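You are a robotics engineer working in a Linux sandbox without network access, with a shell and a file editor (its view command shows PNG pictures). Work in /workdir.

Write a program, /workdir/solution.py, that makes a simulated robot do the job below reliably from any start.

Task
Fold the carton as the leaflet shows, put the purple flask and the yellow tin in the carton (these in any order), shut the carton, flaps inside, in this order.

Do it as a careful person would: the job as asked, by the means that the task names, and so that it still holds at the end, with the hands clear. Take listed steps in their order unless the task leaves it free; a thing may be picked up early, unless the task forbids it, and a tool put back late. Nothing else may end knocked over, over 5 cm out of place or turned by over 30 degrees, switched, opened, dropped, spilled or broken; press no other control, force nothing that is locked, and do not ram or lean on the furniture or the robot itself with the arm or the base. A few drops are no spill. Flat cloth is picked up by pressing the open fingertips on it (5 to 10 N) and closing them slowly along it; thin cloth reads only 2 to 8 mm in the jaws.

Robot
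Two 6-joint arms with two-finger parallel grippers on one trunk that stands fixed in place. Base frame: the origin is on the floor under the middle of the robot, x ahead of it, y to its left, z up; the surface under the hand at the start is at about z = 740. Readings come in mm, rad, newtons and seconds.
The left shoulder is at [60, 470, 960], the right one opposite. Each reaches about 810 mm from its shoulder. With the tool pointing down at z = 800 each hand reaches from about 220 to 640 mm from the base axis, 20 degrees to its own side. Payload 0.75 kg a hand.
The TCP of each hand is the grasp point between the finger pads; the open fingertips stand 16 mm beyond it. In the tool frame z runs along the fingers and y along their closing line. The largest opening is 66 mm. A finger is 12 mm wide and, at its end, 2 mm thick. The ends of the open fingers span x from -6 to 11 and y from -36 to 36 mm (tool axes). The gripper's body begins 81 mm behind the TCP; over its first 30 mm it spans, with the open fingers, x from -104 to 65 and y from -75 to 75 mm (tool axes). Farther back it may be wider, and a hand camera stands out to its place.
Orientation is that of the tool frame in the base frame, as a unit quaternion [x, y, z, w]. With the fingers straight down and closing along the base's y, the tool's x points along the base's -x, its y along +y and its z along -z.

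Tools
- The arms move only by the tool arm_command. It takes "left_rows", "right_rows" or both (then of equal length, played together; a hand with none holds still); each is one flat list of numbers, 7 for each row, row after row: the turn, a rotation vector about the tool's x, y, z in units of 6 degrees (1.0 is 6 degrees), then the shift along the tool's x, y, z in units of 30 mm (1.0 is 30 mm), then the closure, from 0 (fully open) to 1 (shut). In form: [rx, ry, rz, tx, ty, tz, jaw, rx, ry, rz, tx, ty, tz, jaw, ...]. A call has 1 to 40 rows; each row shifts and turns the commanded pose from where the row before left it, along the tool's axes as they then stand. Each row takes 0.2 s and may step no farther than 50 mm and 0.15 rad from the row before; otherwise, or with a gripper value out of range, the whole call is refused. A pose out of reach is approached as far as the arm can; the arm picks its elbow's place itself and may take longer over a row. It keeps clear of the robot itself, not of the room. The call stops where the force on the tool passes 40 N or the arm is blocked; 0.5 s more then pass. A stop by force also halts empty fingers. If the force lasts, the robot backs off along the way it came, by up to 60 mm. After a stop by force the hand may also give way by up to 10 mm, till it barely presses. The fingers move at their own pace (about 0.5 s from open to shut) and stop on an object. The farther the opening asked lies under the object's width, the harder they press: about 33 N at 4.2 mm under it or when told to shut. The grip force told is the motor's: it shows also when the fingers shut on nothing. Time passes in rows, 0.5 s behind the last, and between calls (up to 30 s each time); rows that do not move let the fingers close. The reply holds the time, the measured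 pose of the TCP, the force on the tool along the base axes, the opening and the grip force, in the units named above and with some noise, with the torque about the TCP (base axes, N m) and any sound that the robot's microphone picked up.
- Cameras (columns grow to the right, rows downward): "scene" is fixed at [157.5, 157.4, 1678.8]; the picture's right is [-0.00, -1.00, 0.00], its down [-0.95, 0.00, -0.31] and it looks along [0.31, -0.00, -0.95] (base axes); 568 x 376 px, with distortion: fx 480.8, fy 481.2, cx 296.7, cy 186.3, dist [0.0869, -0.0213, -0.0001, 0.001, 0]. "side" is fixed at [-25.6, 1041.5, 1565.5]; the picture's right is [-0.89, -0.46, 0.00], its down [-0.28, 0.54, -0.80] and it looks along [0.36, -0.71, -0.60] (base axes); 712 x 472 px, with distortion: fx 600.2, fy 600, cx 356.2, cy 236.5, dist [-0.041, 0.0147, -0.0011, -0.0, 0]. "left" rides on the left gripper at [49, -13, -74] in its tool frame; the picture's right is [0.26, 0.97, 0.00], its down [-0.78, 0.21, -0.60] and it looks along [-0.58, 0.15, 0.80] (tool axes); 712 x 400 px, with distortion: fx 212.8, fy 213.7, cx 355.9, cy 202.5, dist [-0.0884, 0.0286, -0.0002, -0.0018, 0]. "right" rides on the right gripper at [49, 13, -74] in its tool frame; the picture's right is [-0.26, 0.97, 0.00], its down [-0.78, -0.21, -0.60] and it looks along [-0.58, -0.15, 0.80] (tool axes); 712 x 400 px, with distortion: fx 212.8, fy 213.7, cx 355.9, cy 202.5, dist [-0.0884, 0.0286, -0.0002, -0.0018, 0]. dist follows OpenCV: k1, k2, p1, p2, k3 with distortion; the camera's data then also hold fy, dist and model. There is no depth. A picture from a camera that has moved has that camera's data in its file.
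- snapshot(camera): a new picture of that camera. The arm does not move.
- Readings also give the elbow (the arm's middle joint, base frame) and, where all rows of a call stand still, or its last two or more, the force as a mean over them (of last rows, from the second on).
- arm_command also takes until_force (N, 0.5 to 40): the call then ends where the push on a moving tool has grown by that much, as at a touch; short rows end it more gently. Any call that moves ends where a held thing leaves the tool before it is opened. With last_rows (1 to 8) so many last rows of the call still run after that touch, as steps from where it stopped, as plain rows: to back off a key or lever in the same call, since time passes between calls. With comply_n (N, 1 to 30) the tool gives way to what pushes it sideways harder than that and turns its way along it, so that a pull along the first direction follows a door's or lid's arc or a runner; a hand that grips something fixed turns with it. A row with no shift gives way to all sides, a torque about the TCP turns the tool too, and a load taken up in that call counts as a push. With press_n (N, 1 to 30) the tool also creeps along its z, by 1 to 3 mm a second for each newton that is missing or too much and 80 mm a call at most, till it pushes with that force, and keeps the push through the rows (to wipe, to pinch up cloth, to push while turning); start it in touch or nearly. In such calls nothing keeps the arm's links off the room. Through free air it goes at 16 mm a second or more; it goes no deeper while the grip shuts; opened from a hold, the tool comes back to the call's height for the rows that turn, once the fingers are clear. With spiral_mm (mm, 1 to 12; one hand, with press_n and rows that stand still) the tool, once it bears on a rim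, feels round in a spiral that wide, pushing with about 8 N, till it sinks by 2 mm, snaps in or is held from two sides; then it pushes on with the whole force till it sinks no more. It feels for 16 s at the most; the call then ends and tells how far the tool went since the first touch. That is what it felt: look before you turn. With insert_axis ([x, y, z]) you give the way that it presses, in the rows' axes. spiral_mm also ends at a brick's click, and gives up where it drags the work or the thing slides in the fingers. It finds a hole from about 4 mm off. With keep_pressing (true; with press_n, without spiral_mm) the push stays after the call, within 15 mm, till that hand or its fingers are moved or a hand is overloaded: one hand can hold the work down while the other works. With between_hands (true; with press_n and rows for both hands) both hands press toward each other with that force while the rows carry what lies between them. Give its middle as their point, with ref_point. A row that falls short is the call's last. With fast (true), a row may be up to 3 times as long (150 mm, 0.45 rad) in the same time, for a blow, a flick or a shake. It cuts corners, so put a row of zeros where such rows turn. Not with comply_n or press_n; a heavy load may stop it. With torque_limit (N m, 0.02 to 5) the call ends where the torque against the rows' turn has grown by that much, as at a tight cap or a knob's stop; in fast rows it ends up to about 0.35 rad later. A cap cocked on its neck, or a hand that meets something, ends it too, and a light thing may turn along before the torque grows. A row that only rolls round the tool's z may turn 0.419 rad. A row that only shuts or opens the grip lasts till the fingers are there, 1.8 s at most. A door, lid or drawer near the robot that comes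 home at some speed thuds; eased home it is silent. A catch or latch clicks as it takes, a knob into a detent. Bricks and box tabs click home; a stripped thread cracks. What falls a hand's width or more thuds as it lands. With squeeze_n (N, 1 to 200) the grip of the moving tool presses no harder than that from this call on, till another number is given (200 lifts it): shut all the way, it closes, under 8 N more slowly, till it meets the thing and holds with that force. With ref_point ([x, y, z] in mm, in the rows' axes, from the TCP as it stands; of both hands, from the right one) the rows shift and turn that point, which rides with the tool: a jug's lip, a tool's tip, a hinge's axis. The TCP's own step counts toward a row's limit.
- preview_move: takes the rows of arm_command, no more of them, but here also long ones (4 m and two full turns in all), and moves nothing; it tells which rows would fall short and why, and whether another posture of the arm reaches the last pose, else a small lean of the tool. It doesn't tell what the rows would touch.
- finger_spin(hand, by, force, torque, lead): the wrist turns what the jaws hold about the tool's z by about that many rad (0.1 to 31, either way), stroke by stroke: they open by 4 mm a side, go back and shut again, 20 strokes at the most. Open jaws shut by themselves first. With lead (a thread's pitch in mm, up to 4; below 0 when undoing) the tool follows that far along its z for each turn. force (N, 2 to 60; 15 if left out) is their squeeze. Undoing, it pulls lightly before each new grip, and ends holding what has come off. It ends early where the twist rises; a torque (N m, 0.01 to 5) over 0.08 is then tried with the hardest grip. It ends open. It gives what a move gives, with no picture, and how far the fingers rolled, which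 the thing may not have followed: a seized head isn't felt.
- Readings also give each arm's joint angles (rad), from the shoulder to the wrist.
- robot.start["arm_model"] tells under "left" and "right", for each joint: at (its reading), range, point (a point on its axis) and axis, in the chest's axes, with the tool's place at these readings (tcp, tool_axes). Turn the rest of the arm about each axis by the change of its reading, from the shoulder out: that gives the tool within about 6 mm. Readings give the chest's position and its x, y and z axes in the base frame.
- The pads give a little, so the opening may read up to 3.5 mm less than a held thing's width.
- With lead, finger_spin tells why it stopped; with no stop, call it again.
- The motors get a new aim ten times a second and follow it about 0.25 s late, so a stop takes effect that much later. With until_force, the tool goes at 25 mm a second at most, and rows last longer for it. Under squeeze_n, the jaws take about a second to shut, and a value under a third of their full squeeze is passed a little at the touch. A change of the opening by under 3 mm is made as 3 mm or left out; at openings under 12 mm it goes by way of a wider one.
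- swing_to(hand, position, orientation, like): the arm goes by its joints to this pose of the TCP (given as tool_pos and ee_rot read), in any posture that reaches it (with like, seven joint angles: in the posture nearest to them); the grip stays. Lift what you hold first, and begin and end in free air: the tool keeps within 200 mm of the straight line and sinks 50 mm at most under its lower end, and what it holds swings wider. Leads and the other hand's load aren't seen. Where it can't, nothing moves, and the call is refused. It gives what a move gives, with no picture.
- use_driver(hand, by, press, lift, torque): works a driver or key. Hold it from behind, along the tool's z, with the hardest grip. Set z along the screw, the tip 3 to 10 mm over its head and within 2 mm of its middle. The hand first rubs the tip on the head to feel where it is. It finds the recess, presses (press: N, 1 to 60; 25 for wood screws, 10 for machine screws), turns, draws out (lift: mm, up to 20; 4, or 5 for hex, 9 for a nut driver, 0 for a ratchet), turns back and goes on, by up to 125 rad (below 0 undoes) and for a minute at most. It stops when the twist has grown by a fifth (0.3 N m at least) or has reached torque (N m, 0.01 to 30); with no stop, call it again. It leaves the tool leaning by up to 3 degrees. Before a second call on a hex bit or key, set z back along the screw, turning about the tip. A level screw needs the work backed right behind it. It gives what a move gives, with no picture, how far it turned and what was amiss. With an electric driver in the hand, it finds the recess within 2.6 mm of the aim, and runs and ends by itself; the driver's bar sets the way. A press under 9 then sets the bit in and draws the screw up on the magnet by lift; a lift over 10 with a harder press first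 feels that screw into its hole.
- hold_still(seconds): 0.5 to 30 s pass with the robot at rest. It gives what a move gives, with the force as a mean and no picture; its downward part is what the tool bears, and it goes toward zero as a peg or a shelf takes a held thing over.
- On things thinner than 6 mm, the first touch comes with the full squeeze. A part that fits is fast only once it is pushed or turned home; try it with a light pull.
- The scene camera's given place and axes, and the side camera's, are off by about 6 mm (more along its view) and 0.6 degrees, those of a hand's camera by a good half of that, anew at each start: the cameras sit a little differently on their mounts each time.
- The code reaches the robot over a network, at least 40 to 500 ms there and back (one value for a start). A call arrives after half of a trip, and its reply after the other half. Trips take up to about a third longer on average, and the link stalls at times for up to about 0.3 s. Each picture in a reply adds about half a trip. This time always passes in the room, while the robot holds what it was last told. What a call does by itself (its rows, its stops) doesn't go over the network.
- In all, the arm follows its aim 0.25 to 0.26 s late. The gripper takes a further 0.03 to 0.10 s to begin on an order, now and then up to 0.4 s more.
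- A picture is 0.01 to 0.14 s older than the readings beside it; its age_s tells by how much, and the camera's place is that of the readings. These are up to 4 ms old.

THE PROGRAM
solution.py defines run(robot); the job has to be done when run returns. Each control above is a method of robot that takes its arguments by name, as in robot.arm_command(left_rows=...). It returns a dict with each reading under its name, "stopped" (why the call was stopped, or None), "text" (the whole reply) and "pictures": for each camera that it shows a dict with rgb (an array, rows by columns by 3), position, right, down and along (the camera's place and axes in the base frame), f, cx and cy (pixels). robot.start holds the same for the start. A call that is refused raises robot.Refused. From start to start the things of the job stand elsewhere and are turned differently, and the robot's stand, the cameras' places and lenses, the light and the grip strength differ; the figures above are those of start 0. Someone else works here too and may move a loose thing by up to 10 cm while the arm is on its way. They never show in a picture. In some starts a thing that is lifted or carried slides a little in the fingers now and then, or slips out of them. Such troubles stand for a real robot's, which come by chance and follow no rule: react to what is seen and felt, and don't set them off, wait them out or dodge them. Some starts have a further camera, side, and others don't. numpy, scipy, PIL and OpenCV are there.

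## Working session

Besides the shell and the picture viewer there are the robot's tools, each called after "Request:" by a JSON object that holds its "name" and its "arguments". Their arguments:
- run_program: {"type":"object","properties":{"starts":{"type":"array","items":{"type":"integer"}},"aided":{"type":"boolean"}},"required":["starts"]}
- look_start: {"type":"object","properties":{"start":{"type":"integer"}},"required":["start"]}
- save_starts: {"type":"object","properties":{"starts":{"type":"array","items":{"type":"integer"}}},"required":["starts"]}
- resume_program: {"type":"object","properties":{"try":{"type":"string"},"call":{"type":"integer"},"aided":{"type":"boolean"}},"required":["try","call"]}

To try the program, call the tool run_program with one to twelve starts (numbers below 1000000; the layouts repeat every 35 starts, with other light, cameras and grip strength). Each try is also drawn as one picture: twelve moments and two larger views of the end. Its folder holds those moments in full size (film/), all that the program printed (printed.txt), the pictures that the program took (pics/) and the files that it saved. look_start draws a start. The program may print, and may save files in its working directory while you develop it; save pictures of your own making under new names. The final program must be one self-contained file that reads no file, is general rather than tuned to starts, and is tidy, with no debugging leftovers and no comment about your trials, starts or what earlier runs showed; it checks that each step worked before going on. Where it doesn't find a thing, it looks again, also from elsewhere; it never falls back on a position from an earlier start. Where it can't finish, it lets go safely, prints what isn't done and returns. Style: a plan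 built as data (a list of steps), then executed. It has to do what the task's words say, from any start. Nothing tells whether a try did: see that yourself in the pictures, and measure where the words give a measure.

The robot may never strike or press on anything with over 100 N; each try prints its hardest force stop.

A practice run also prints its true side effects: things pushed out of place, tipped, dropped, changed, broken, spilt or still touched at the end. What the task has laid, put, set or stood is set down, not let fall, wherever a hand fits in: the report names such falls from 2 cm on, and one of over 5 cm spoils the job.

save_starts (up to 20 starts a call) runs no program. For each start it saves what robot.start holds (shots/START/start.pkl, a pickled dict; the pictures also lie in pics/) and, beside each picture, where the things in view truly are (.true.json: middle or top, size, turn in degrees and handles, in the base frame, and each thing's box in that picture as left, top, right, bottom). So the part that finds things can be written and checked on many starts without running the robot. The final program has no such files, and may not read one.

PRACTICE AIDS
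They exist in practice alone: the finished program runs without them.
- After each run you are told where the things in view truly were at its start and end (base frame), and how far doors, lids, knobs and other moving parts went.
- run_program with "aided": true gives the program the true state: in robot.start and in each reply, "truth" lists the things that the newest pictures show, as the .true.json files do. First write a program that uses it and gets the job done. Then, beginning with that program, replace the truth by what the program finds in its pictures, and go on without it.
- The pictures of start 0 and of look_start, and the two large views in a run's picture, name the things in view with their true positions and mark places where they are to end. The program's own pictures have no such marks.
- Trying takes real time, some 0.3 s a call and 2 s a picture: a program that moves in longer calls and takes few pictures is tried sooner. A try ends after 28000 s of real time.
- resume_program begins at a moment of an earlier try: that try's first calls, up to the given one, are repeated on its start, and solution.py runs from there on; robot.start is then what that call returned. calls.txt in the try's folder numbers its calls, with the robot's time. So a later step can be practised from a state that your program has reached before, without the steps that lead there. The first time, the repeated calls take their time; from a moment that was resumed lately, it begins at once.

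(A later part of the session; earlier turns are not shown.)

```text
truly, at the start (base frame, mm): carton middle [312.0, -158.0, 741.0], turned -22.0 degrees; purple flask middle [505.0, 94.0, 753.0], turned 55.0 degrees; carton inside top [312.0, -157.0, 743.0], turned -22.0 degrees; yellow tin middle [517.0, -8.0, 753.0], turned 93.0 degrees; carton left lid wing middle [297.0, 46.0, 741.0], turned to 0.0 degrees (shut 90.0, open 0.0); carton lid flap middle [412.0, 87.0, 741.0], turned to 0.0 degrees (shut 90.0, open 0.0); carton lid middle [380.0, 9.0, 741.0], turned to 0.0 degrees (shut 90.0, open 0.0); carton left back ear middle [254.0, -35.0, 741.0], turned to 0.0 degrees (shut 90.0, open 0.0); carton back wall middle [347.0, -72.0, 741.0], turned to -0.0 degrees (shut 90.0, open 0.0); carton right lid wing middle [465.0, -23.0, 741.0], turned to 0.0 degrees (shut 90.0, open 0.0); carton right back ear middle [439.0, -111.0, 741.0], turned to 0.0 degrees (shut 90.0, open 0.0); carton right front ear middle [369.0, -284.0, 741.0], turned to 0.0 degrees (shut 90.0, open 0.0); carton front wall middle [276.0, -245.0, 741.0], turned to -0.0 degrees (shut 90.0, open 0.0); carton wall top middle [268.0, -265.0, 741.0], turned to 0.0 degrees (shut 90.0, open 0.0); carton left side middle [218.0, -120.0, 741.0], turned to 0.0 degrees (shut 90.0, open 0.0); carton inner wall middle [259.0, -286.0, 741.0], turned to 0.0 degrees (shut 90.0, open 0.0)
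truly, at the end (base frame, mm): carton middle [367.0, -30.0, 741.0], turned 1.0 degrees; purple flask middle [395.0, -25.0, 756.0], turned -1.0 degrees; carton inside top [367.0, -28.0, 743.0], turned 1.0 degrees; yellow tin middle [335.0, -2.0, 756.0], turned 136.0 degrees; orange roller middle [322.0, -440.0, 755.0], turned -180.0 degrees; orange roller middle [376.0, -440.0, 755.0], turned 0.0 degrees; battery cell middle [351.0, -372.0, 752.0], turned -90.0 degrees; orange roller middle [434.0, -440.0, 755.0], turned -180.0 degrees; blue gear middle [225.0, -445.0, 750.0], turned 90.0 degrees; brass pinion middle [225.0, -510.0, 750.0], turned 90.0 degrees; parts board middle [405.0, -400.0, 743.0], turned -90.0 degrees; purple t-shirt middle [384.0, 609.0, 758.0], its own corners (two of the hem, then the upper outer ends) [[167.0, 724.0, 742.0], [217.0, 427.0, 742.0], [482.0, 364.0, 743.0], [499.0, 753.0, 748.0]], the middle of its top edge [551.0, 617.0, 747.0], 34% lying open; turntable base middle [389.0, -595.0, 764.0], turned -90.0 degrees; large gear middle [225.0, -365.0, 752.0], turned 90.0 degrees; orange roller middle [490.0, -440.0, 755.0], turned -180.0 degrees; battery cell middle [461.0, -372.0, 752.0], turned -90.0 degrees
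truly, parts that move: carton left lid wing turns from 90 (shut) to 0 (open) degrees: 0 at the start, 0 to 162.8 on the way, 94.7 at the end; carton lid flap turns from 90 (shut) to 0 (open) degrees: 0 at the start, 0 to 121.2 on the way, 86.5 at the end; carton lid turns from 90 (shut) to 0 (open) degrees: 0 at the start, -0.2 to 93.5 on the way, 93.5 at the end; carton left back ear turns from 90 (shut) to 0 (open) degrees: 0 at the start, -19.4 to 155.8 on the way, 89.4 at the end; carton back wall turns from 90 (shut) to 0 (open) degrees: -0 at the start, -0.4 to 90.8 on the way, 89.3 at the end; carton right lid wing turns from 90 (shut) to 0 (open) degrees: 0 at the start, 0 to 172 on the way, 101.1 at the end; carton right back ear turns from 90 (shut) to 0 (open) degrees: 0 at the start, -17.8 to 158 on the way, 90.7 at the end; carton right front ear turns from 90 (shut) to 0 (open) degrees: 0 at the start, -17.8 to 149.6 on the way, 89.5 at the end
The carton is folded, filled and shut.

start 29: the program ran to its end; ended at 1109 s after 352 calls; force stops 1, the hardest at 40 N; side effects: none; picture: runs/105_start29/film.png
truly, at the start (base frame, mm): carton middle [332.0, 44.0, 741.0], turned 2.0 degrees; purple flask middle [534.0, 204.0, 753.0], turned -22.0 degrees; carton inside top [332.0, 45.0, 743.0], turned 2.0 degrees; yellow tin middle [570.0, -4.0, 753.0], turned -25.0 degrees; carton inner wall middle [336.0, -94.0, 741.0], turned to 0.0 degrees (shut 90.0, open 0.0); carton wall top middle [336.0, -72.0, 741.0], turned to 0.0 degrees (shut 90.0, open 0.0); carton front wall middle [335.0, -50.0, 741.0], turned to -0.0 degrees (shut 90.0, open 0.0); carton left front ear middle [235.0, -54.0, 741.0], turned to 0.0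 degrees (shut 90.0, open 0.0); carton right front ear middle [435.0, -47.0, 741.0], turned to 0.0 degrees (shut 90.0, open 0.0); large gear middle [275.0, -215.0, 752.0], turned 90.0 degrees; battery cell middle [400.0, -222.0, 752.0], turned -90.0 degrees; carton left side middle [231.0, 40.0, 741.0], turned to 0.0 degrees (shut 90.0, open 0.0); orange roller middle [372.0, -290.0, 755.0], turned 180.0 degrees; carton right side middle [432.0, 47.0, 741.0], turned to 0.0 degrees (shut 90.0, open 0.0); parts board middle [455.0, -250.0, 743.0], turned -90.0 degrees; orange roller middle [426.0, -290.0, 755.0], turned 0.0 degrees
truly, at the end (base frame, mm): carton middle [363.0, -36.0, 741.0], turned 1.0 degrees; purple flask middle [390.0, -30.0, 756.0], turned 0.0 degrees; carton inside top [363.0, -34.0, 743.0], turned 1.0 degrees; yellow tin middle [330.0, -11.0, 756.0], turned 31.0 degrees; speed knob middle [275.0, -525.0, 750.0], turned 90.0 degrees; turntable base middle [439.0, -445.0, 764.0], turned -90.0 degrees; brass pinion middle [275.0, -360.0, 750.0], turned 90.0 degrees; orange roller middle [372.0, -290.0, 755.0], turned 180.0 degrees; blue gear middle [275.0, -295.0, 750.0], turned 90.0 degrees; orange roller middle [426.0, -290.0, 755.0], turned 0.0 degrees; turntable platter middle [440.0, -680.0, 756.0], turned 90.0 degrees; orange roller middle [484.0, -290.0, 755.0], turned 180.0 degrees; battery cell middle [400.0, -222.0, 752.0], turned -90.0 degrees; parts board middle [455.0, -250.0, 743.0], turned -90.0 degrees; large gear middle [275.0, -215.0, 752.0], turned 90.0 degrees; orange roller middle [540.0, -290.0, 755.0], turned 180.0 degrees
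truly, parts that move: carton inner wall turns from 90 (shut) to 0 (open) degrees: 0 at the start, -1.3 to 105.5 on the way, 94.5 at the end; carton wall top turns from 90 (shut) to 0 (open) degrees: 0 at the start, -0.1 to 116.4 on the way, 85.2 at the end; carton front wall turns from 90 (shut) to 0 (open) degrees: -0 at the start, -0.1 to 92.3 on the way, 89.3 at the end; carton left front ear turns from 90 (shut) to 0 (open) degrees: 0 at the start, -10.2 to 156.7 on the way, 89.5 at the end; carton right front ear turns from 90 (shut) to 0 (open) degrees: 0 at the start, -19.2 to 155.1 on the way, 89.5 at the end; carton left side turns from 90 (shut) to 0 (open) degrees: 0 at the start, 0 to 139.1 on the way, 89.5 at the end; carton right side turns from 90 (shut) to 0 (open) degrees: 0 at the start, 0 to 142.8 on the way, 89.5 at the end; carton lid flap turns from 90 (shut) to 0 (open) degrees: 0 at the start, 0 to 120.8 on the way, 84.4 at the end
Trouble with "bend the inner wall": a move was cut short: stopped in row 2 (right hand): the force on the tool passed its limit at 40 N (the readings are from after the stop); the commanded pose is now the measured one
The carton is folded, filled and shut.
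```

```bash
cd /workdir; for s in 21 22 26 27 23; do echo "== $s"; ls runs/105_start$s/pics/*.png | tail -12 | xargs -n1 basename | tr '\n' ' '; echo; tail -5 runs/105_start$s/calls.txt; done; ls runs/105_start21
```

```text
== 21
090_scene.png 092_right.png 095_left.png 102_scene.png 104_right.png 107_left.png 114_scene.png 116_right.png 119_left.png 125_scene.png 127_right.png 130_left.png 
106 242.5 s arm_command
107 243.3 s swing_to
108 244.1 s swing_to
109 246.6 s arm_command
110 252.0 s arm_command
== 22
344_left.png 351_left.png 354_right.png 356_left.png 365_left.png 368_right.png 370_scene.png 372_left.png 377_right.png 380_right.png 382_scene.png 384_left.png 
365 1150.6 s swing_to
366 1152.2 s arm_command
367 1153.1 s swing_to
368 1154.0 s swing_to
369 1155.6 s arm_command
== 26
137_left.png 139_right.png 142_left.png 144_right.png 146_side.png 151_scene.png 152_scene.png 154_left.png 156_right.png 159_left.png 161_right.png 163_side.png 
135 329.0 s arm_command
136 329.2 s snapshot
137 330.7 s swing_to
138 331.6 s swing_to
139 333.0 s arm_command
== 27
358_scene.png 360_right.png 362_scene.png 366_scene.png 368_right.png 370_scene.png 374_scene.png 376_right.png 378_scene.png 382_scene.png 384_right.png 386_scene.png 
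336 1132.1 s arm_command
337 1132.5 s snapshot
338 1134.5 s swing_to
339 1135.6 s swing_to
340 1137.3 s arm_command
== 23
398_right.png 403_scene.png 405_right.png 407_right.png 412_scene.png 414_right.png 416_scene.png 418_right.png 423_right.png 426_right.png 436_right.png 446_right.png 
393 1328.7 s arm_command
394 1333.4 s hold_still
395 1337.1 s arm_command
396 1337.4 s snapshot
397 1342.2 s arm_command
calls.txt
film
film.png
pics
printed.txt
solution.py
```

Request:
{"name": "save_starts", "arguments": {"starts": [20,21,22,23,24,25,26,27,28,29]}}

```text
shots/20: start.pkl, pics/000_scene.true.json, pics/000_right.true.json, pics/000_left.true.json, pics/000_side.true.json
shots/21: start.pkl, pics/000_scene.true.json, pics/000_right.true.json, pics/000_left.true.json, pics/000_side.true.json
shots/22: start.pkl, pics/000_scene.true.json, pics/000_right.true.json, pics/000_left.true.json, pics/000_side.true.json
shots/23: start.pkl, pics/000_scene.true.json, pics/000_right.true.json, pics/000_left.true.json, pics/000_side.true.json
shots/24: start.pkl, pics/000_scene.true.json, pics/000_right.true.json, pics/000_left.true.json, pics/000_side.true.json
shots/25: start.pkl, pics/000_scene.true.json, pics/000_right.true.json, pics/000_left.true.json, pics/000_side.true.json
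shots/26: start.pkl, pics/000_scene.true.json, pics/000_right.true.json, pics/000_left.true.json, pics/000_side.true.json
shots/27: start.pkl, pics/000_scene.true.json, pics/000_right.true.json, pics/000_left.true.json, pics/000_side.true.json
shots/28: start.pkl, pics/000_scene.true.json, pics/000_right.true.json, pics/000_left.true.json, pics/000_side.true.json
shots/29: start.pkl, pics/000_scene.true.json, pics/000_right.true.json, pics/000_left.true.json, pics/000_side.true.json
```

View /workdir/runs/105_start26/film.png

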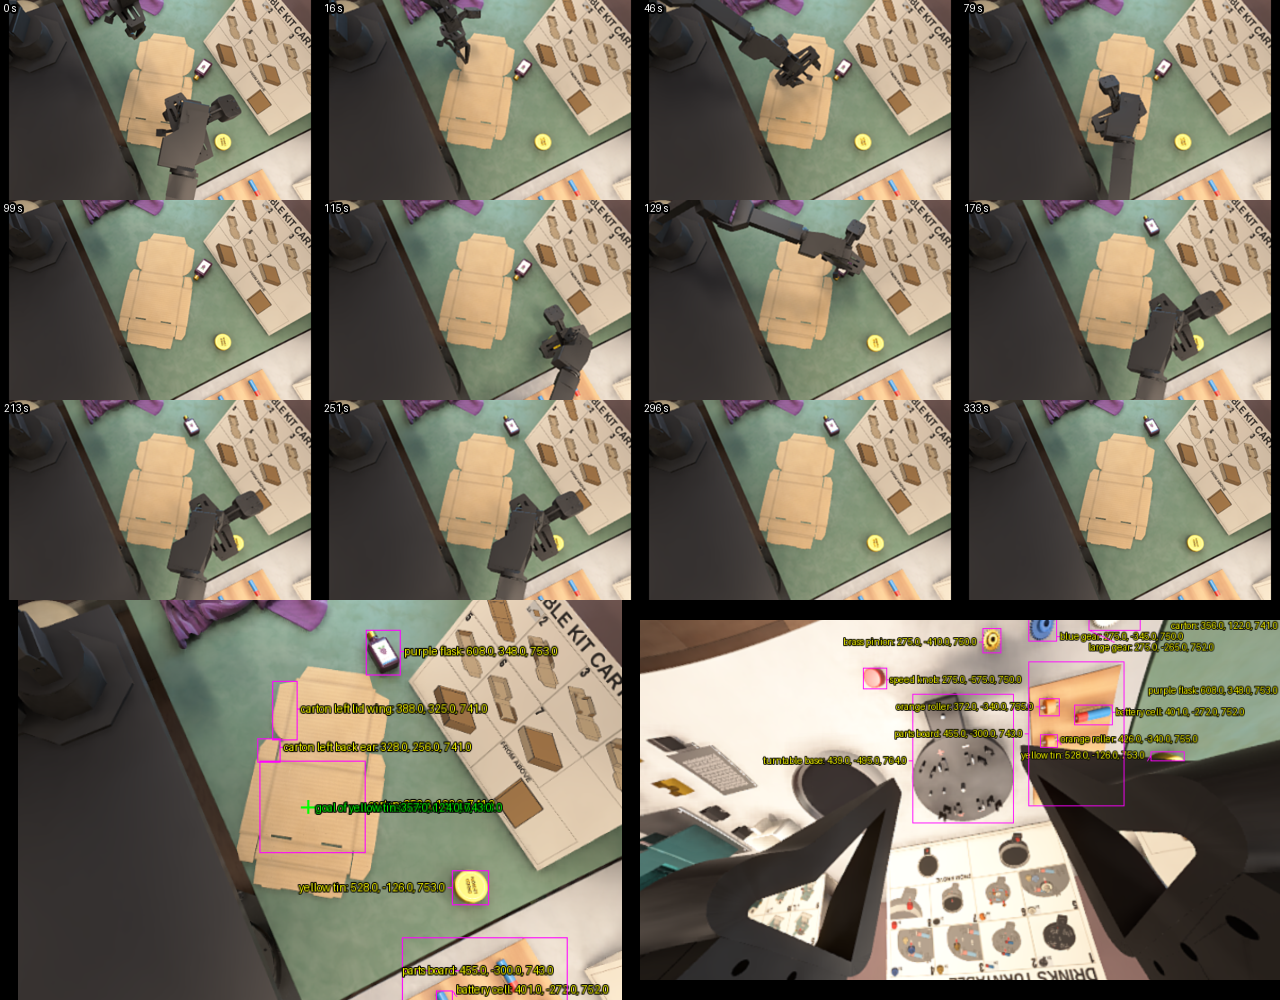

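```bash
cd /workdir; wc -l src/*; cat src/1_base.py src/2_things.py
```

```text
   85 src/1_base.py
   96 src/2_things.py
  227 src/3_vision.py
  252 src/4_arm.py
  156 src/5_eyes.py
  236 src/6_hands.py
  565 src/7_job.py
   64 src/8_plan.py
 1681 total
"""Folds a mailer carton, puts the purple flask and the yellow tin in it and shuts it.

Lengths are in mm, forces in N and angles in degrees, but for the joints' (rad). In the carton's own frame the
origin lies under the middle of its floor, Y points to the lid and X across, away from the robot.
"""
import copy
import math
import re
from collections import namedtuple

import cv2
import numpy as np
from scipy.optimize import least_squares
from scipy.spatial.transform import Rotation as Rot

X, Y, Z = np.eye(3)
TABLE = 740.0
TRUNK = 178.0


class Trouble(Exception):
    """A step did not go as it should."""


def expect(condition, complaint):
    if not condition:
        raise Trouble(complaint)


# ---------------------------------------------------------------- geometry

def sin(angle):
    return np.sin(np.radians(angle))


def cos(angle):
    return np.cos(np.radians(angle))


def unit(v):
    return np.asarray(v, float) / np.linalg.norm(v)


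def spun(vector):
    return cv2.Rodrigues(np.asarray(vector, float))[0]


def rot(axis, angle):
    return spun(unit(axis) * math.radians(angle))


def rotvec(R):
    return Rot.from_matrix(R).as_rotvec()


def squared_up(R):
    u, _, vt = np.linalg.svd(R)
    return u @ vt


def wrapped(angle):
    return (angle + 180) % 360 - 180


class Frame:
    """A place and heading on the table; called with points of its own, it gives them in the base frame."""

    def __init__(self, x, y, yaw=0.0):
        self.x, self.y, self.yaw = x, y, wrapped(yaw)
        self.origin, self.R = np.array([x, y, TABLE]), rot(Z, yaw)

    def __call__(self, *P):
        return self.origin + np.array(P[0] if len(P) == 1 else P, float) @ self.R.T

    def local(self, P):
        return (P - self.origin) @ self.R

    def moved(self, dx, dy, dyaw=0.0):
        return Frame(self.x + dx, self.y + dy, self.yaw + dyaw)

    def toward(self, other, share):
        return self.moved(*share * np.array([other.x - self.x, other.y - self.y, wrapped(other.yaw - self.yaw)]))

    def off(self, other):
        return math.hypot(other.x - self.x, other.y - self.y), abs(wrapped(other.yaw - self.yaw))


# ---------------------------------------------------------------- the things' shapes

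THICK = 2.8
HALF = THICK / 2

# An upright prism, hinged on its parent at a crease through point, from which it extends along way.
Part = namedtuple('Part', 'outline parent point way low high', defaults=(None, None, None, 0.0, THICK))


def mirrored(*half):
    return list(half) + [(-x, y) for x, y in reversed(half)]


def blank():
    parts = {
        'base': Part(mirrored((81.5, -74), (81.5, 74))),
        'front': Part(mirrored((81.5, -112), (81.5, -74)), 'base', -74 * Y, -Y),
        'top': Part(mirrored((79, -119), (79, -112)), 'front', -112 * Y, -Y),
        'inner': Part(mirrored((28, -154), (29, -157.5), (61, -157.5), (62, -154), (76, -154), (78.5, -119)),
                      'top', -119 * Y, -Y),
        'back': Part(mirrored((81.5, 74), (81.5, 112)), 'base', 74 * Y, Y),
        'lid': Part(mirrored((77, 112), (77, 250)), 'back', 112 * Y, Y),
        'flap': Part(mirrored((73, 250), (61, 280)), 'lid', 250 * Y, Y),
    }
    for s, where in ((1, 'far'), (-1, 'near')):
        def flipped(*points):
            return [(s * x, y) for x, y in points]
        side = where + ' side'
        parts[side] = Part(flipped((81.5, -71), (119.5, -71), (119.5, 71), (81.5, 71)), 'base', 81.5 * s * X, s * X)
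        parts[where + ' front ear'] = Part(
            flipped((84.5, -118.5), (107.5, -118.5), (118, -99), (118, -71), (84.5, -71)), side, -71 * Y, -Y)
        parts[where + ' back ear'] = Part(
            flipped((84.5, 117), (107.5, 117), (118, 98), (118, 71), (84.5, 71)), side, 71 * Y, Y)
        parts[where + ' wing'] = Part(
            flipped((77, 119), (85, 122.5), (92, 129), (99, 139), (106.5, 153), (106.5, 231), (77, 244)),
            'lid', 77 * s * X, s * X)
    return parts


FLASK = {'body': Part(mirrored((18, -31), (21, -28), (21, 27), (17, 31)), high=26),
         'cap': Part(mirrored((9, 31), (9, 56)), low=6, high=20)}
TIN = {'body': Part([(26.5 * cos(a), 26.5 * sin(a)) for a in range(0, 360, 15)], high=26)}


class Thing:
    """Hinged prisms with a place on the table, their outlines kept as close-set points.

    missed counts how often in a row a close look has not found the thing where it was seen from afar.
    """

    def __init__(self, name, parts):
        self.name, self.parts = name, parts
        self.frame, self.angles, self.missed = None, dict.fromkeys(parts, 0.0), 0
        rows = []
        for k, part in enumerate(parts.values()):
            corners = np.array(part.outline, float)
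            for a, b in zip(corners, np.roll(corners, -1, 0)):
                n = max(1, round(np.linalg.norm(b - a) / 4))
                rows += [(k, i > 0 or n == 1, *a + (b - a) * i / n, *unit(b - a), part.low, part.high) for i in range(n)]
        rows = np.array(rows)
        self.owner, self.plain = rows[:, 0].astype(int), rows[:, 1] > 0
        self.flat = np.array([rows[:, [2, 3, 6]], rows[:, [2, 3, 7]], np.c_[rows[:, 2:4] + rows[:, 4:6], rows[:, 6]]])

    def borne_by(self, *names):
        """Tells for each point whether it moves with one of these hinges."""
        names = set(names)
        for name, part in self.parts.items():
            if part.parent in names:
                names.add(name)
        return np.array([name in names for name in self.parts])[self.owner]

    def shape(self, angles=None):
        """The points of the lower faces, of the upper faces and a step along the outline, in the thing's frame."""
        angles, placed = {**self.angles, **(angles or {})}, {}
        for name, part in self.parts.items():
            R, t = placed.get(part.parent, (np.eye(3), np.zeros(3)))
            if part.parent:
                T = spun(math.radians(angles[name]) * np.array([part.way[1], -part.way[0], 0]))
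                pivot = part.point + HALF * Z
                R, t = R @ T, t + R @ (pivot - T @ pivot)
            placed[name] = R, t
        R, t = (np.array(v)[self.owner] for v in zip(*placed.values()))
        return np.einsum('nij,knj->kni', R, self.flat) + t

    def draw(self, uv, size, chosen=None):
        """The mask of the parts whose lower and upper outlines lie at these pixels."""
        mask = np.zeros(size, np.uint8)
        for k, part in enumerate(self.parts.values()):
            own = self.owner == k
            if chosen is None or chosen[own][0]:
                for s in np.linspace(0, 1, 2 + int((part.high - part.low) / 6)):
                    outline = np.clip(uv[0, own] * (1 - s) + uv[1, own] * s, -3000, 3000)
                    cv2.fillPoly(mask, [np.round(outline * 8).astype(np.int32)], 1, shift=3)
        return mask
```

```bash
cd /workdir; cat src/4_arm.py src/5_eyes.py
```

```text
# ---------------------------------------------------------------- the arms

HANDS = ('left', 'right')
JOINTS = [0, 1, 3, 4, 5, 6]
OPENING = 66.0
TIP = np.array([2.5, 0, 16])
FINGER = np.array([(x, y, z) for z, xs, ys in ((16, (-3, 8), (0, 2)), (-50, (-15, 22), (-3, 38)), (-75, (-25, 22), (-5, 45)))
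                   for x in xs for y in ys], float)

# Per joint: stiffness (N m/rad), sag under the arm's weight (rad/N m), the friction's dead band (rad, and rad/N m),
# the give that the readings miss (rad/N m) and the load's share in turning the friction round.
STIFF = np.array([150, 265, 240, 55, 90, 15.])
SAG = np.array([0, 2.4, 1.5, 5, 2, 0]) / 1000
BAND = np.array([3, 8, 4, 3, 4.6, 3.8]) / 1000
BAND_LOAD = np.array([0, 1.2, 1, 0, 0, 0]) / 1000
FLEX = np.radians([0, -.025, .06, .1, .05, 0])
GIVE = np.array([1, 1, 1.5, 2, 2, 2]) / 1000


def attitude(toward, tilt, camera):
    """The tool leans by tilt from straight down, its fingers toward one way, its camera on another side."""
    z = unit(toward) * sin(tilt) - Z * cos(tilt)
    x = unit(camera - z * np.dot(camera, z))
    return np.column_stack([x, np.cross(z, x), z])


def fingertip(R, way, gap=OPENING):
    """The inner edge of the end of that finger which lies toward way, in the tool's frame."""
    return TIP + np.sign(R[:, 1] @ way) * gap / 2 * Y


class Chain:
    """An arm's kinematics."""

    def __init__(self, model, chest):
        self.at = np.array(model['at'])[JOINTS]
        self.range = np.array(model['range'])[JOINTS]
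        self.point = np.array(model['point'])[JOINTS] + chest
        self.axis = np.array([unit(model['axis'][j]) for j in JOINTS])
        self.tcp = np.array(model['tcp']) + chest
        self.R = squared_up(np.array(model['tool_axes']).T)

    def forward(self, q):
        """The tool's place and axes, its Jacobian and a point of each joint."""
        R, t, points, axes = np.eye(3), np.zeros(3), np.empty((6, 3)), np.empty((6, 3))
        for j in range(6):
            points[j], axes[j] = R @ self.point[j] + t, R @ self.axis[j]
            R = R @ spun(self.axis[j] * (q[j] - self.at[j]))
            t = points[j] - R @ self.point[j]
        p = R @ self.tcp + t
        return p, R @ self.R, np.vstack([np.cross(axes, p - points).T, axes.T]), points

    def inverse(self, p, R, q):
        scale = np.array([1, 1, 1, 200, 200, 200.])
        for _ in range(60):
            p1, R1, J, _ = self.forward(q)
            miss = np.r_[p - p1, cv2.Rodrigues(R @ R1.T)[0].ravel()] * scale
            if np.linalg.norm(miss) < .02:
                break
            J = J * scale[:, None]
            step = np.linalg.solve(J.T @ J + 20 * np.eye(6), J.T @ miss)
            q = np.clip(q + step / max(1, np.abs(step).max() / .3), *self.range.T)
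        return q, np.linalg.norm(miss)

    def weight(self, q):
        """The torques (N m) that the arm's own weight puts on its joints."""
        _, R, J, points = self.forward(q)
        shoulder, elbow, wrist = points[[1, 2, 4]]
        places = np.array([shoulder, shoulder + .74 * (elbow - shoulder), elbow + .35 * (wrist - elbow),
                           elbow + .84 * (wrist - elbow), wrist + R[:, 2] * 47, wrist + R[:, 2] * 95 - R[:, 0] * 12])
        masses = np.array([0, .8, .79, .32, .41, .75])[:, None]
        moment = np.cumsum((masses * places)[::-1], 0)[::-1] - np.cumsum(masses[::-1], 0)[::-1] * points
        return -9.81e-3 * (J[3] * moment[:, 1] - J[4] * moment[:, 0])


class Arm:
    """Turns wishes for a point of the tool (place, force) into rows, allowing for sag, friction and give.

    q holds the joints as read and aim as wished, way how far each one's friction has turned round, and offset their
    error as last seen. The fingers are told the lesser of gap, which the moves reckon with, and clench.
    """

    def __init__(self, name, start):
        self.name, self.side = name, 1 if name == 'left' else -1
        self.chain = Chain(start['arm_model'][name], np.array(start['chest position']))
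        self.calibrated, self.offset, self.way, self.load = np.zeros((4, 6))
        self.tip, self.gap, self.clench, self.force, self.rows = TIP, OPENING, OPENING, np.zeros(3), []
        (p, R), (eye, axes) = self.read(start), View.given(start['pictures'][name])
        self.given_mount = self.mount = R.T @ (eye - p), axes @ R
        self.aim, self.sent = self.q, (p, R, 0)

    def read(self, reply):
        p, R = np.array(reply[self.name + '_tool_pos']), Rot.from_quat(reply[self.name + '_ee_rot']).as_matrix()
        self.q = self.chain.inverse(p, R, np.array(reply[self.name + '_joint angles'])[JOINTS])[0]
        self.opening = reply[self.name + '_opening']
        return p, R

    def pose(self, q):
        return self.chain.forward(q + self.offset + FLEX * self.chain.weight(q))[:3]

    def wish(self):
        p, R, _ = self.pose(self.aim)
        return p + R @ self.tip

    def lag(self):
        """From where the tool's point is wished to where it is."""
        p, R, _ = self.pose(self.q)
        return p + R @ self.tip - self.wish()

    def stretch(self, P, R):
        """How far from its shoulder, seen from above, the wrist is when the fingertips are at P."""
        return np.linalg.norm((P - 216 * R[:, 2] - self.chain.point[1])[..., :2], axis=-1)

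    def solve(self, p, R, q):
        q, miss = self.chain.inverse(p, R, q + self.offset)
        q = q - self.offset
        return q - FLEX * self.chain.weight(q), miss

    def posture(self, p, R):
        way = p - 200 * R[:, 2] - self.chain.point[1]
        waist = -self.side * math.atan2(way[1], way[0])
        found = [self.solve(p, R, np.array([waist, .5, 1.5, a, .9, b])) for a in (-.8, .8) for b in (-1.5, 1.5)]
        return min([q for q, miss in found if miss < 1 and q[4] > 0], key=lambda q: abs(q[3]) + .3 * abs(q[5]), default=None)

    def jaw(self):
        return np.clip(1 - min(self.gap, self.clench) / OPENING, 0, 1)

    def row(self, q, gap, force):
        """Queues the command that brings the joints to q against the arm's weight, their friction and this force."""
        _, R, J, _ = self.chain.forward(q)
        g = self.chain.weight(q)
        load = J.T @ np.r_[force, np.cross(R @ self.tip, force)] / 1000
        self.way = np.clip(self.way + (q - self.aim + GIVE * (load - self.load)) / .0007, -1, 1)
        self.aim, self.gap, self.force, self.load = q, gap, force, load
        p1, R1 = self.chain.forward(q - SAG * g + (BAND + BAND_LOAD * np.abs(g)) * self.way + load / STIFF)[:2]
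        p0, R0, _ = self.rows[-1] if self.rows else self.sent
        spin = rotvec(R0.T @ R1)
        n = int(max(np.linalg.norm(spin) / .145, np.linalg.norm(p1 - p0) / 48)) + 1
        self.rows += [(p0 + (p1 - p0) * s, R0 @ spun(spin * s), self.jaw()) for s in np.arange(1, n + 1) / n]

    def to(self, P=None, R=None, tip=None, gap=None, force=None, step=20, rows=1):
        """Queues a straight move of the tool's point tip to P, the force on the work changing evenly."""
        p0, R0, _ = self.pose(self.aim)
        tip0, gap0, force0 = self.tip, self.gap, self.force
        gap = gap0 if gap is None else gap
        if tip is None:
            tip = tip0 * [1, (gap + 1e-6) / (gap0 + 1e-6), 1]
        else:
            tip0 = np.array(tip, float) * [1, (gap0 + 1e-6) / (gap + 1e-6), 1]
        P0 = p0 + R0 @ tip0
        P, R = P0 if P is None else P, R0 if R is None else R
        force = force0 if force is None else np.array(force, float)
        spin = rotvec(R0.T @ R)
        n = math.ceil(max(rows, np.linalg.norm(P - P0) / step, np.linalg.norm(spin) / .08,
                          np.linalg.norm(force - force0) / 4) - 1e-6)
        for s in np.arange(1, n + 1) / n:
            Rk, self.tip = R0 @ spun(spin * s), tip0 + (tip - tip0) * s
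            q, miss = self.solve(P0 + (P - P0) * s - Rk @ self.tip, Rk, self.aim)
            expect(miss < 1, f'the {self.name} hand cannot reach {P.round()}')
            self.row(q, gap0 + (gap - gap0) * s, force0 + (force - force0) * s)

    def swing(self, P, R, tip=TIP, gap=OPENING):
        """Queues a move through free air along which the joints turn evenly."""
        self.tip = np.array(tip, float)
        q0, q1 = self.aim, self.posture(P - R @ self.tip, R)
        expect(q1 is not None, f'the {self.name} hand cannot reach {P.round()}')
        n = math.ceil(max(1, np.abs((q1 - q0) / [.07, .07, .08, .12, .12, .12]).max()))
        for s in np.arange(1, n + 1) / n:
            self.row(q0 + (q1 - q0) * s, gap, np.zeros(3))

    def wait(self, rows):
        self.rows += [(*(self.rows[-1] if self.rows else self.sent)[:2], self.jaw())] * rows

    def encode(self, rows):
        flat = []
        for p, R, jaw in rows:
            p0, R0, _ = self.sent
            flat += [*np.degrees(rotvec(R0.T @ R)) / 6, *R0.T @ (p - p0) / 30, jaw]
            self.sent = p, R, jaw
        return [float(v) for v in flat]


class Rig:
    """Both arms and the link to the robot."""

    def __init__(self, robot):
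        self.robot, self.clicks = robot, 0
        self.arms = [Arm(name, robot.start) for name in HANDS]

    def listen(self, reply):
        self.clicks += len(re.findall(r'\bclick\b', reply['text']))
        return reply

    def read(self, reply):
        self.listen(reply)
        for arm in self.arms:
            arm.read(reply)

    def command(self, poses):
        """Makes these the poses that the arms' next rows count from; a stop of either arm undoes that for both."""
        for _ in range(3):
            stops = []
            for arm, (p, R, *_) in zip(self.arms, poses):
                arm.sent = p, R, arm.jaw()
                reply = self.robot.swing_to(hand=arm.name, position=p.tolist(), like=np.insert(arm.q, 2, 0).tolist(),
                                            orientation=Rot.from_matrix(R).as_quat().tolist())
                self.read(reply)
                stops.append(reply['stopped'])
            if not any(stops):
                return
        raise Trouble('the arms do not come to rest')

    def anchor(self):
        """Drops what is queued and starts afresh from where the hands are."""
        for arm in self.arms:
            arm.aim, arm.force, arm.rows = arm.q, np.zeros(3), []
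            arm.way, arm.load = np.zeros((2, 6))
        self.command([arm.chain.forward(arm.q - SAG * arm.chain.weight(arm.q)) for arm in self.arms])

    def align(self):
        n = max(len(arm.rows) for arm in self.arms)
        for arm in self.arms:
            arm.wait(n - len(arm.rows))
        return n

    def play(self, carrying=False, **options):
        """Sends the queued rows. Card that gives way in the jaws stops a call; the rest is then sent again."""
        moving = [arm for arm in self.arms if arm.rows]
        n, first, rows = self.align(), 0, {}
        for arm in self.arms:
            rows[arm], arm.rows = arm.rows, []
        while first < n:
            reply = self.robot.arm_command(
                **{arm.name + '_rows': arm.encode(rows[arm][first:first + 40]) for arm in moving}, **options)
            self.read(reply)
            if 'left the tool' in (reply['stopped'] or '') and not carrying:
                first += max(int(re.search(r'row (\d+)', reply['text'])[1]) - 1, 1)
                self.command([rows[arm][first - 1] for arm in self.arms])
            else:
                expect(not reply['stopped'], f"a move was cut short: {reply['stopped']}")
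                expect('out of reach' not in reply['text'], 'a move went out of reach')
                first += 40

    def pause(self, seconds):
        self.play()
        self.read(self.robot.hold_still(seconds=seconds))

    def picture(self, camera):
        self.play()
        return self.listen(self.robot.snapshot(camera=camera))['pictures'][camera]


# ---------------------------------------------------------------- keeping track of things

SLACK = np.radians([.2, .2, .25, .35, .3, .7])
CORNER = np.array([7.3, OPENING / 2, 16])

# One picture of the flat blank: the joints, and the camera's pose in the carton's frame with its covariance.
Sighting = namedtuple('Sighting', 'arm q view p R covariance')


def eye_jacobian(arm, q):
    _, R, J = arm.pose(q)
    return np.vstack([J[:3] + np.cross(J[3:].T, R @ arm.mount[0]).T, J[3:]])


def finger_corners(arm, views):
    """Where a corner of each open fingertip lies in this hand's pictures."""
    background, lens = np.max([view.rgb[..., 1] for view in views], 0), views[0].placed(*arm.given_mount)
    found = []
    for mirror in ([1, 1, 1], [1, -1, 1]):
        corner, *edges = lens.project((CORNER + [[0, 0, 0], [-5, 0, 0], [1, 1.5, -5]]) * mirror)
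        uv = corner + np.dstack(np.meshgrid(*[np.arange(-32, 32, .25)] * 2))
        patch = sample(background, uv)
        dark = patch < np.percentile(patch, [2, 70]).mean()
        _, labels, stats, _ = cv2.connectedComponentsWithStats(dark.astype(np.uint8))
        finger = uv[labels == 1 + stats[1:, cv2.CC_STAT_AREA].argmax()]
        found.append(finger[(finger @ sum(unit(corner - edge) for edge in edges)).argmax()])
    return np.array(found)


def calibrate(arms, sightings, guess):
    """Finds the joints' offsets, the cameras' mounts and the blank's place that best explain the sightings."""
    doubt = np.r_[np.tile(np.r_[np.radians([1.2, .8, .8, 2.5, 1.2, 2.5]), [3.5] * 3, [.006] * 3], 2), 15, 15, 1.5]
    views = {arm: [s.view for s in sightings if s.arm is arm] for arm in arms}
    corners = {arm: finger_corners(arm, views[arm]) for arm in arms}
    bent, weights = [s.q + FLEX * s.arm.chain.weight(s.q) for s in sightings], []
    for s in sightings:
        J = eye_jacobian(s.arm, s.q) * SLACK * .6
        weights.append(np.linalg.inv(np.linalg.cholesky(.3 * s.covariance + J @ J.T + np.diag([.2] * 3 + [.001] * 3) ** 2)))

    def adopt(z):
        x = z * doubt
        for arm, own in zip(arms, x[:24].reshape(2, 12)):
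            arm.calibrated = arm.offset = own[:6]
            arm.mount = arm.given_mount[0] + own[6:9], spun(own[9:]) @ arm.given_mount[1]
        return guess.moved(*x[24:])

    def misses(z):
        frame, parts = adopt(z), [z]
        for s, q, weight in zip(sightings, bent, weights):
            p, R = s.arm.chain.forward(q + s.arm.offset)[:2]
            turn = cv2.Rodrigues(R @ s.arm.mount[1].T @ s.R @ frame.R.T)[0].ravel()
            parts.append(weight @ np.r_[p + R @ s.arm.mount[0] - frame(s.p), turn])
        for arm in arms:
            seen = views[arm][0].placed(*arm.mount).project(CORNER * [[1, 1, 1], [1, -1, 1]])
            parts.append((seen - corners[arm]).ravel() / .6)
        return np.concatenate(parts)

    best = least_squares(misses, np.zeros(len(doubt)), loss='soft_l1', f_scale=2)
    expect(np.median(abs(best.fun)) < 1.5, 'the pictures of the blank do not agree')
    return adopt(best.x)


class Eyes:
    """Knows where the carton and the things for it are, how far its creases are bent and where the table is free."""

    def __init__(self, rig):
        self.rig, self.confirmed = rig, False
        self.twists = {camera: np.zeros(6) for camera in ('scene', 'side') if camera in rig.robot.start['pictures']}
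        self.carton, self.tin, self.flask = Thing('carton', blank()), Thing('yellow tin', TIN), Thing('purple flask', FLASK)
        self.room = Map((150, 750), (-500, 560), 4)
        self.free = np.zeros(self.room.size, bool)

    def fixed_view(self, camera):
        view = View(self.rig.picture(camera))
        return view.placed(*view.twisted(self.twists[camera]))

    def hand_view(self, arm):
        picture = self.rig.picture(arm.name)
        eye, axes = View.given(picture)
        R = axes.T @ arm.given_mount[1]
        arm.q, arm.offset = arm.chain.inverse(eye - R @ arm.given_mount[0], R, arm.q)[0], arm.calibrated
        expect(np.linalg.norm(arm.lag()) < 20, f'the {arm.name} hand has not come to its place')
        p, R, _ = arm.pose(arm.q)
        fingers = [p + ((FINGER + arm.opening / 2 * Y) * [1, s, 1]) @ R.T for s in (1, -1)]
        return View(picture, (p + R @ arm.mount[0], arm.mount[1] @ R.T), fingers)

    def spot(self, view, thing, guess=Frame(450, 0), span=300):
        """Looks for a thing within span of the guess and tells whether it is there."""
        turns, fine = ([0], [0]) if thing is self.tin else (range(0, 360, 6), range(-5, 6))
        if thing is self.carton and thing.frame:
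            turns = thing.frame.yaw - guess.yaw + np.arange(-72, 73, 6)
        frame, score = search(view, thing, search(view, thing, guess, span, turns)[0], 8, fine)
        if score < (.5 if thing is self.carton else .45):
            return False
        thing.frame = frame
        if thing is self.carton:
            self.follow(view, np.zeros((6, 6)), steps=(1, 1, .5, .5))
        return True

    def tell_apart(self, states):
        """Gives the carton that set of angles with which it best fits the picture from above, and returns it."""
        view = self.fixed_view('scene')

        def match(state):
            self.carton.angles.update(state)
            return search(view, self.carton, self.carton.frame, 100, range(-12, 13, 3))[1]

        best = max(states, key=match)
        self.carton.angles.update(best)
        return best

    def sight(self, arm):
        """Takes the camera's pose from a picture of the flat blank, if that shows it well."""
        view, doubt = self.hand_view(arm), np.diag([15] * 3 + [.07] * 3)
        frame = search(view, self.carton, self.carton.frame, 40, range(-8, 9, 2))[0]
        found = fit(view, self.carton, frame, doubt, np.zeros(3), steps=(6, 6, 4, 3, 2, 1, 1, .5, .5))
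        if found.agreed > 50 and found.denied < .1 * found.agreed:
            p, R = view.twisted(found.twist)
            return Sighting(arm, arm.q, view, frame.local(p), R @ frame.R, doubt @ found.covariance @ doubt)

    def follow(self, view, camera_doubt, unsure=(), steps=(4, 3, 2, 1, 1, .5)):
        """Brings the carton's place up to date from a view; gives the fit, or None if the view does not show it."""
        bent = [name for name, angle in self.carton.angles.items() if angle and name not in unsure]
        found = fit(view, self.carton, self.carton.frame, camera_doubt, np.array([4, 4, 1.5]), bent, unsure, steps)
        if found.agreed > 15 and found.denied < .3 * found.agreed and found.frame.off(self.carton.frame)[0] < 12:
            self.carton.frame = found.frame
            return found

    def look(self, arm, *unsure):
        """Finds the carton with a hand's camera, and so also where that hand is; gives the view.

        A view that shows too little of it is passed over only where other cameras have confirmed its place.
        """
        view = self.hand_view(arm)
        found = self.follow(view, eye_jacobian(arm, arm.q) * SLACK, unsure)
        if not found:
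            expect(self.confirmed, f'the {arm.name} camera does not show the carton')
            return view
        arm.offset = arm.calibrated + found.shift * SLACK
        return view.placed(*view.twisted(found.twist))

    def measure(self, view, name):
        """Finds how far a crease is bent."""
        self.carton.angles[name] = best_angle(view, self.carton, name, np.arange(0, 97 if name == 'lid' else 136, 1.5))
        return self.carton.angles[name]

    def chart(self, views):
        """Adds the bare table that these views show to the free room, with what the job's own things cover."""
        for view in views:
            bare = view.table.copy()
            for thing in (self.carton, self.tin, self.flask):
                bare |= grown(thing.draw(view.project(thing.frame(thing.shape()[:2])), view.size), 5) > 0
            seen = sample(bare, view.project(self.room.points())) > .5
            self.free |= grown(1 - grown(seen, 1), 1) == 0
```

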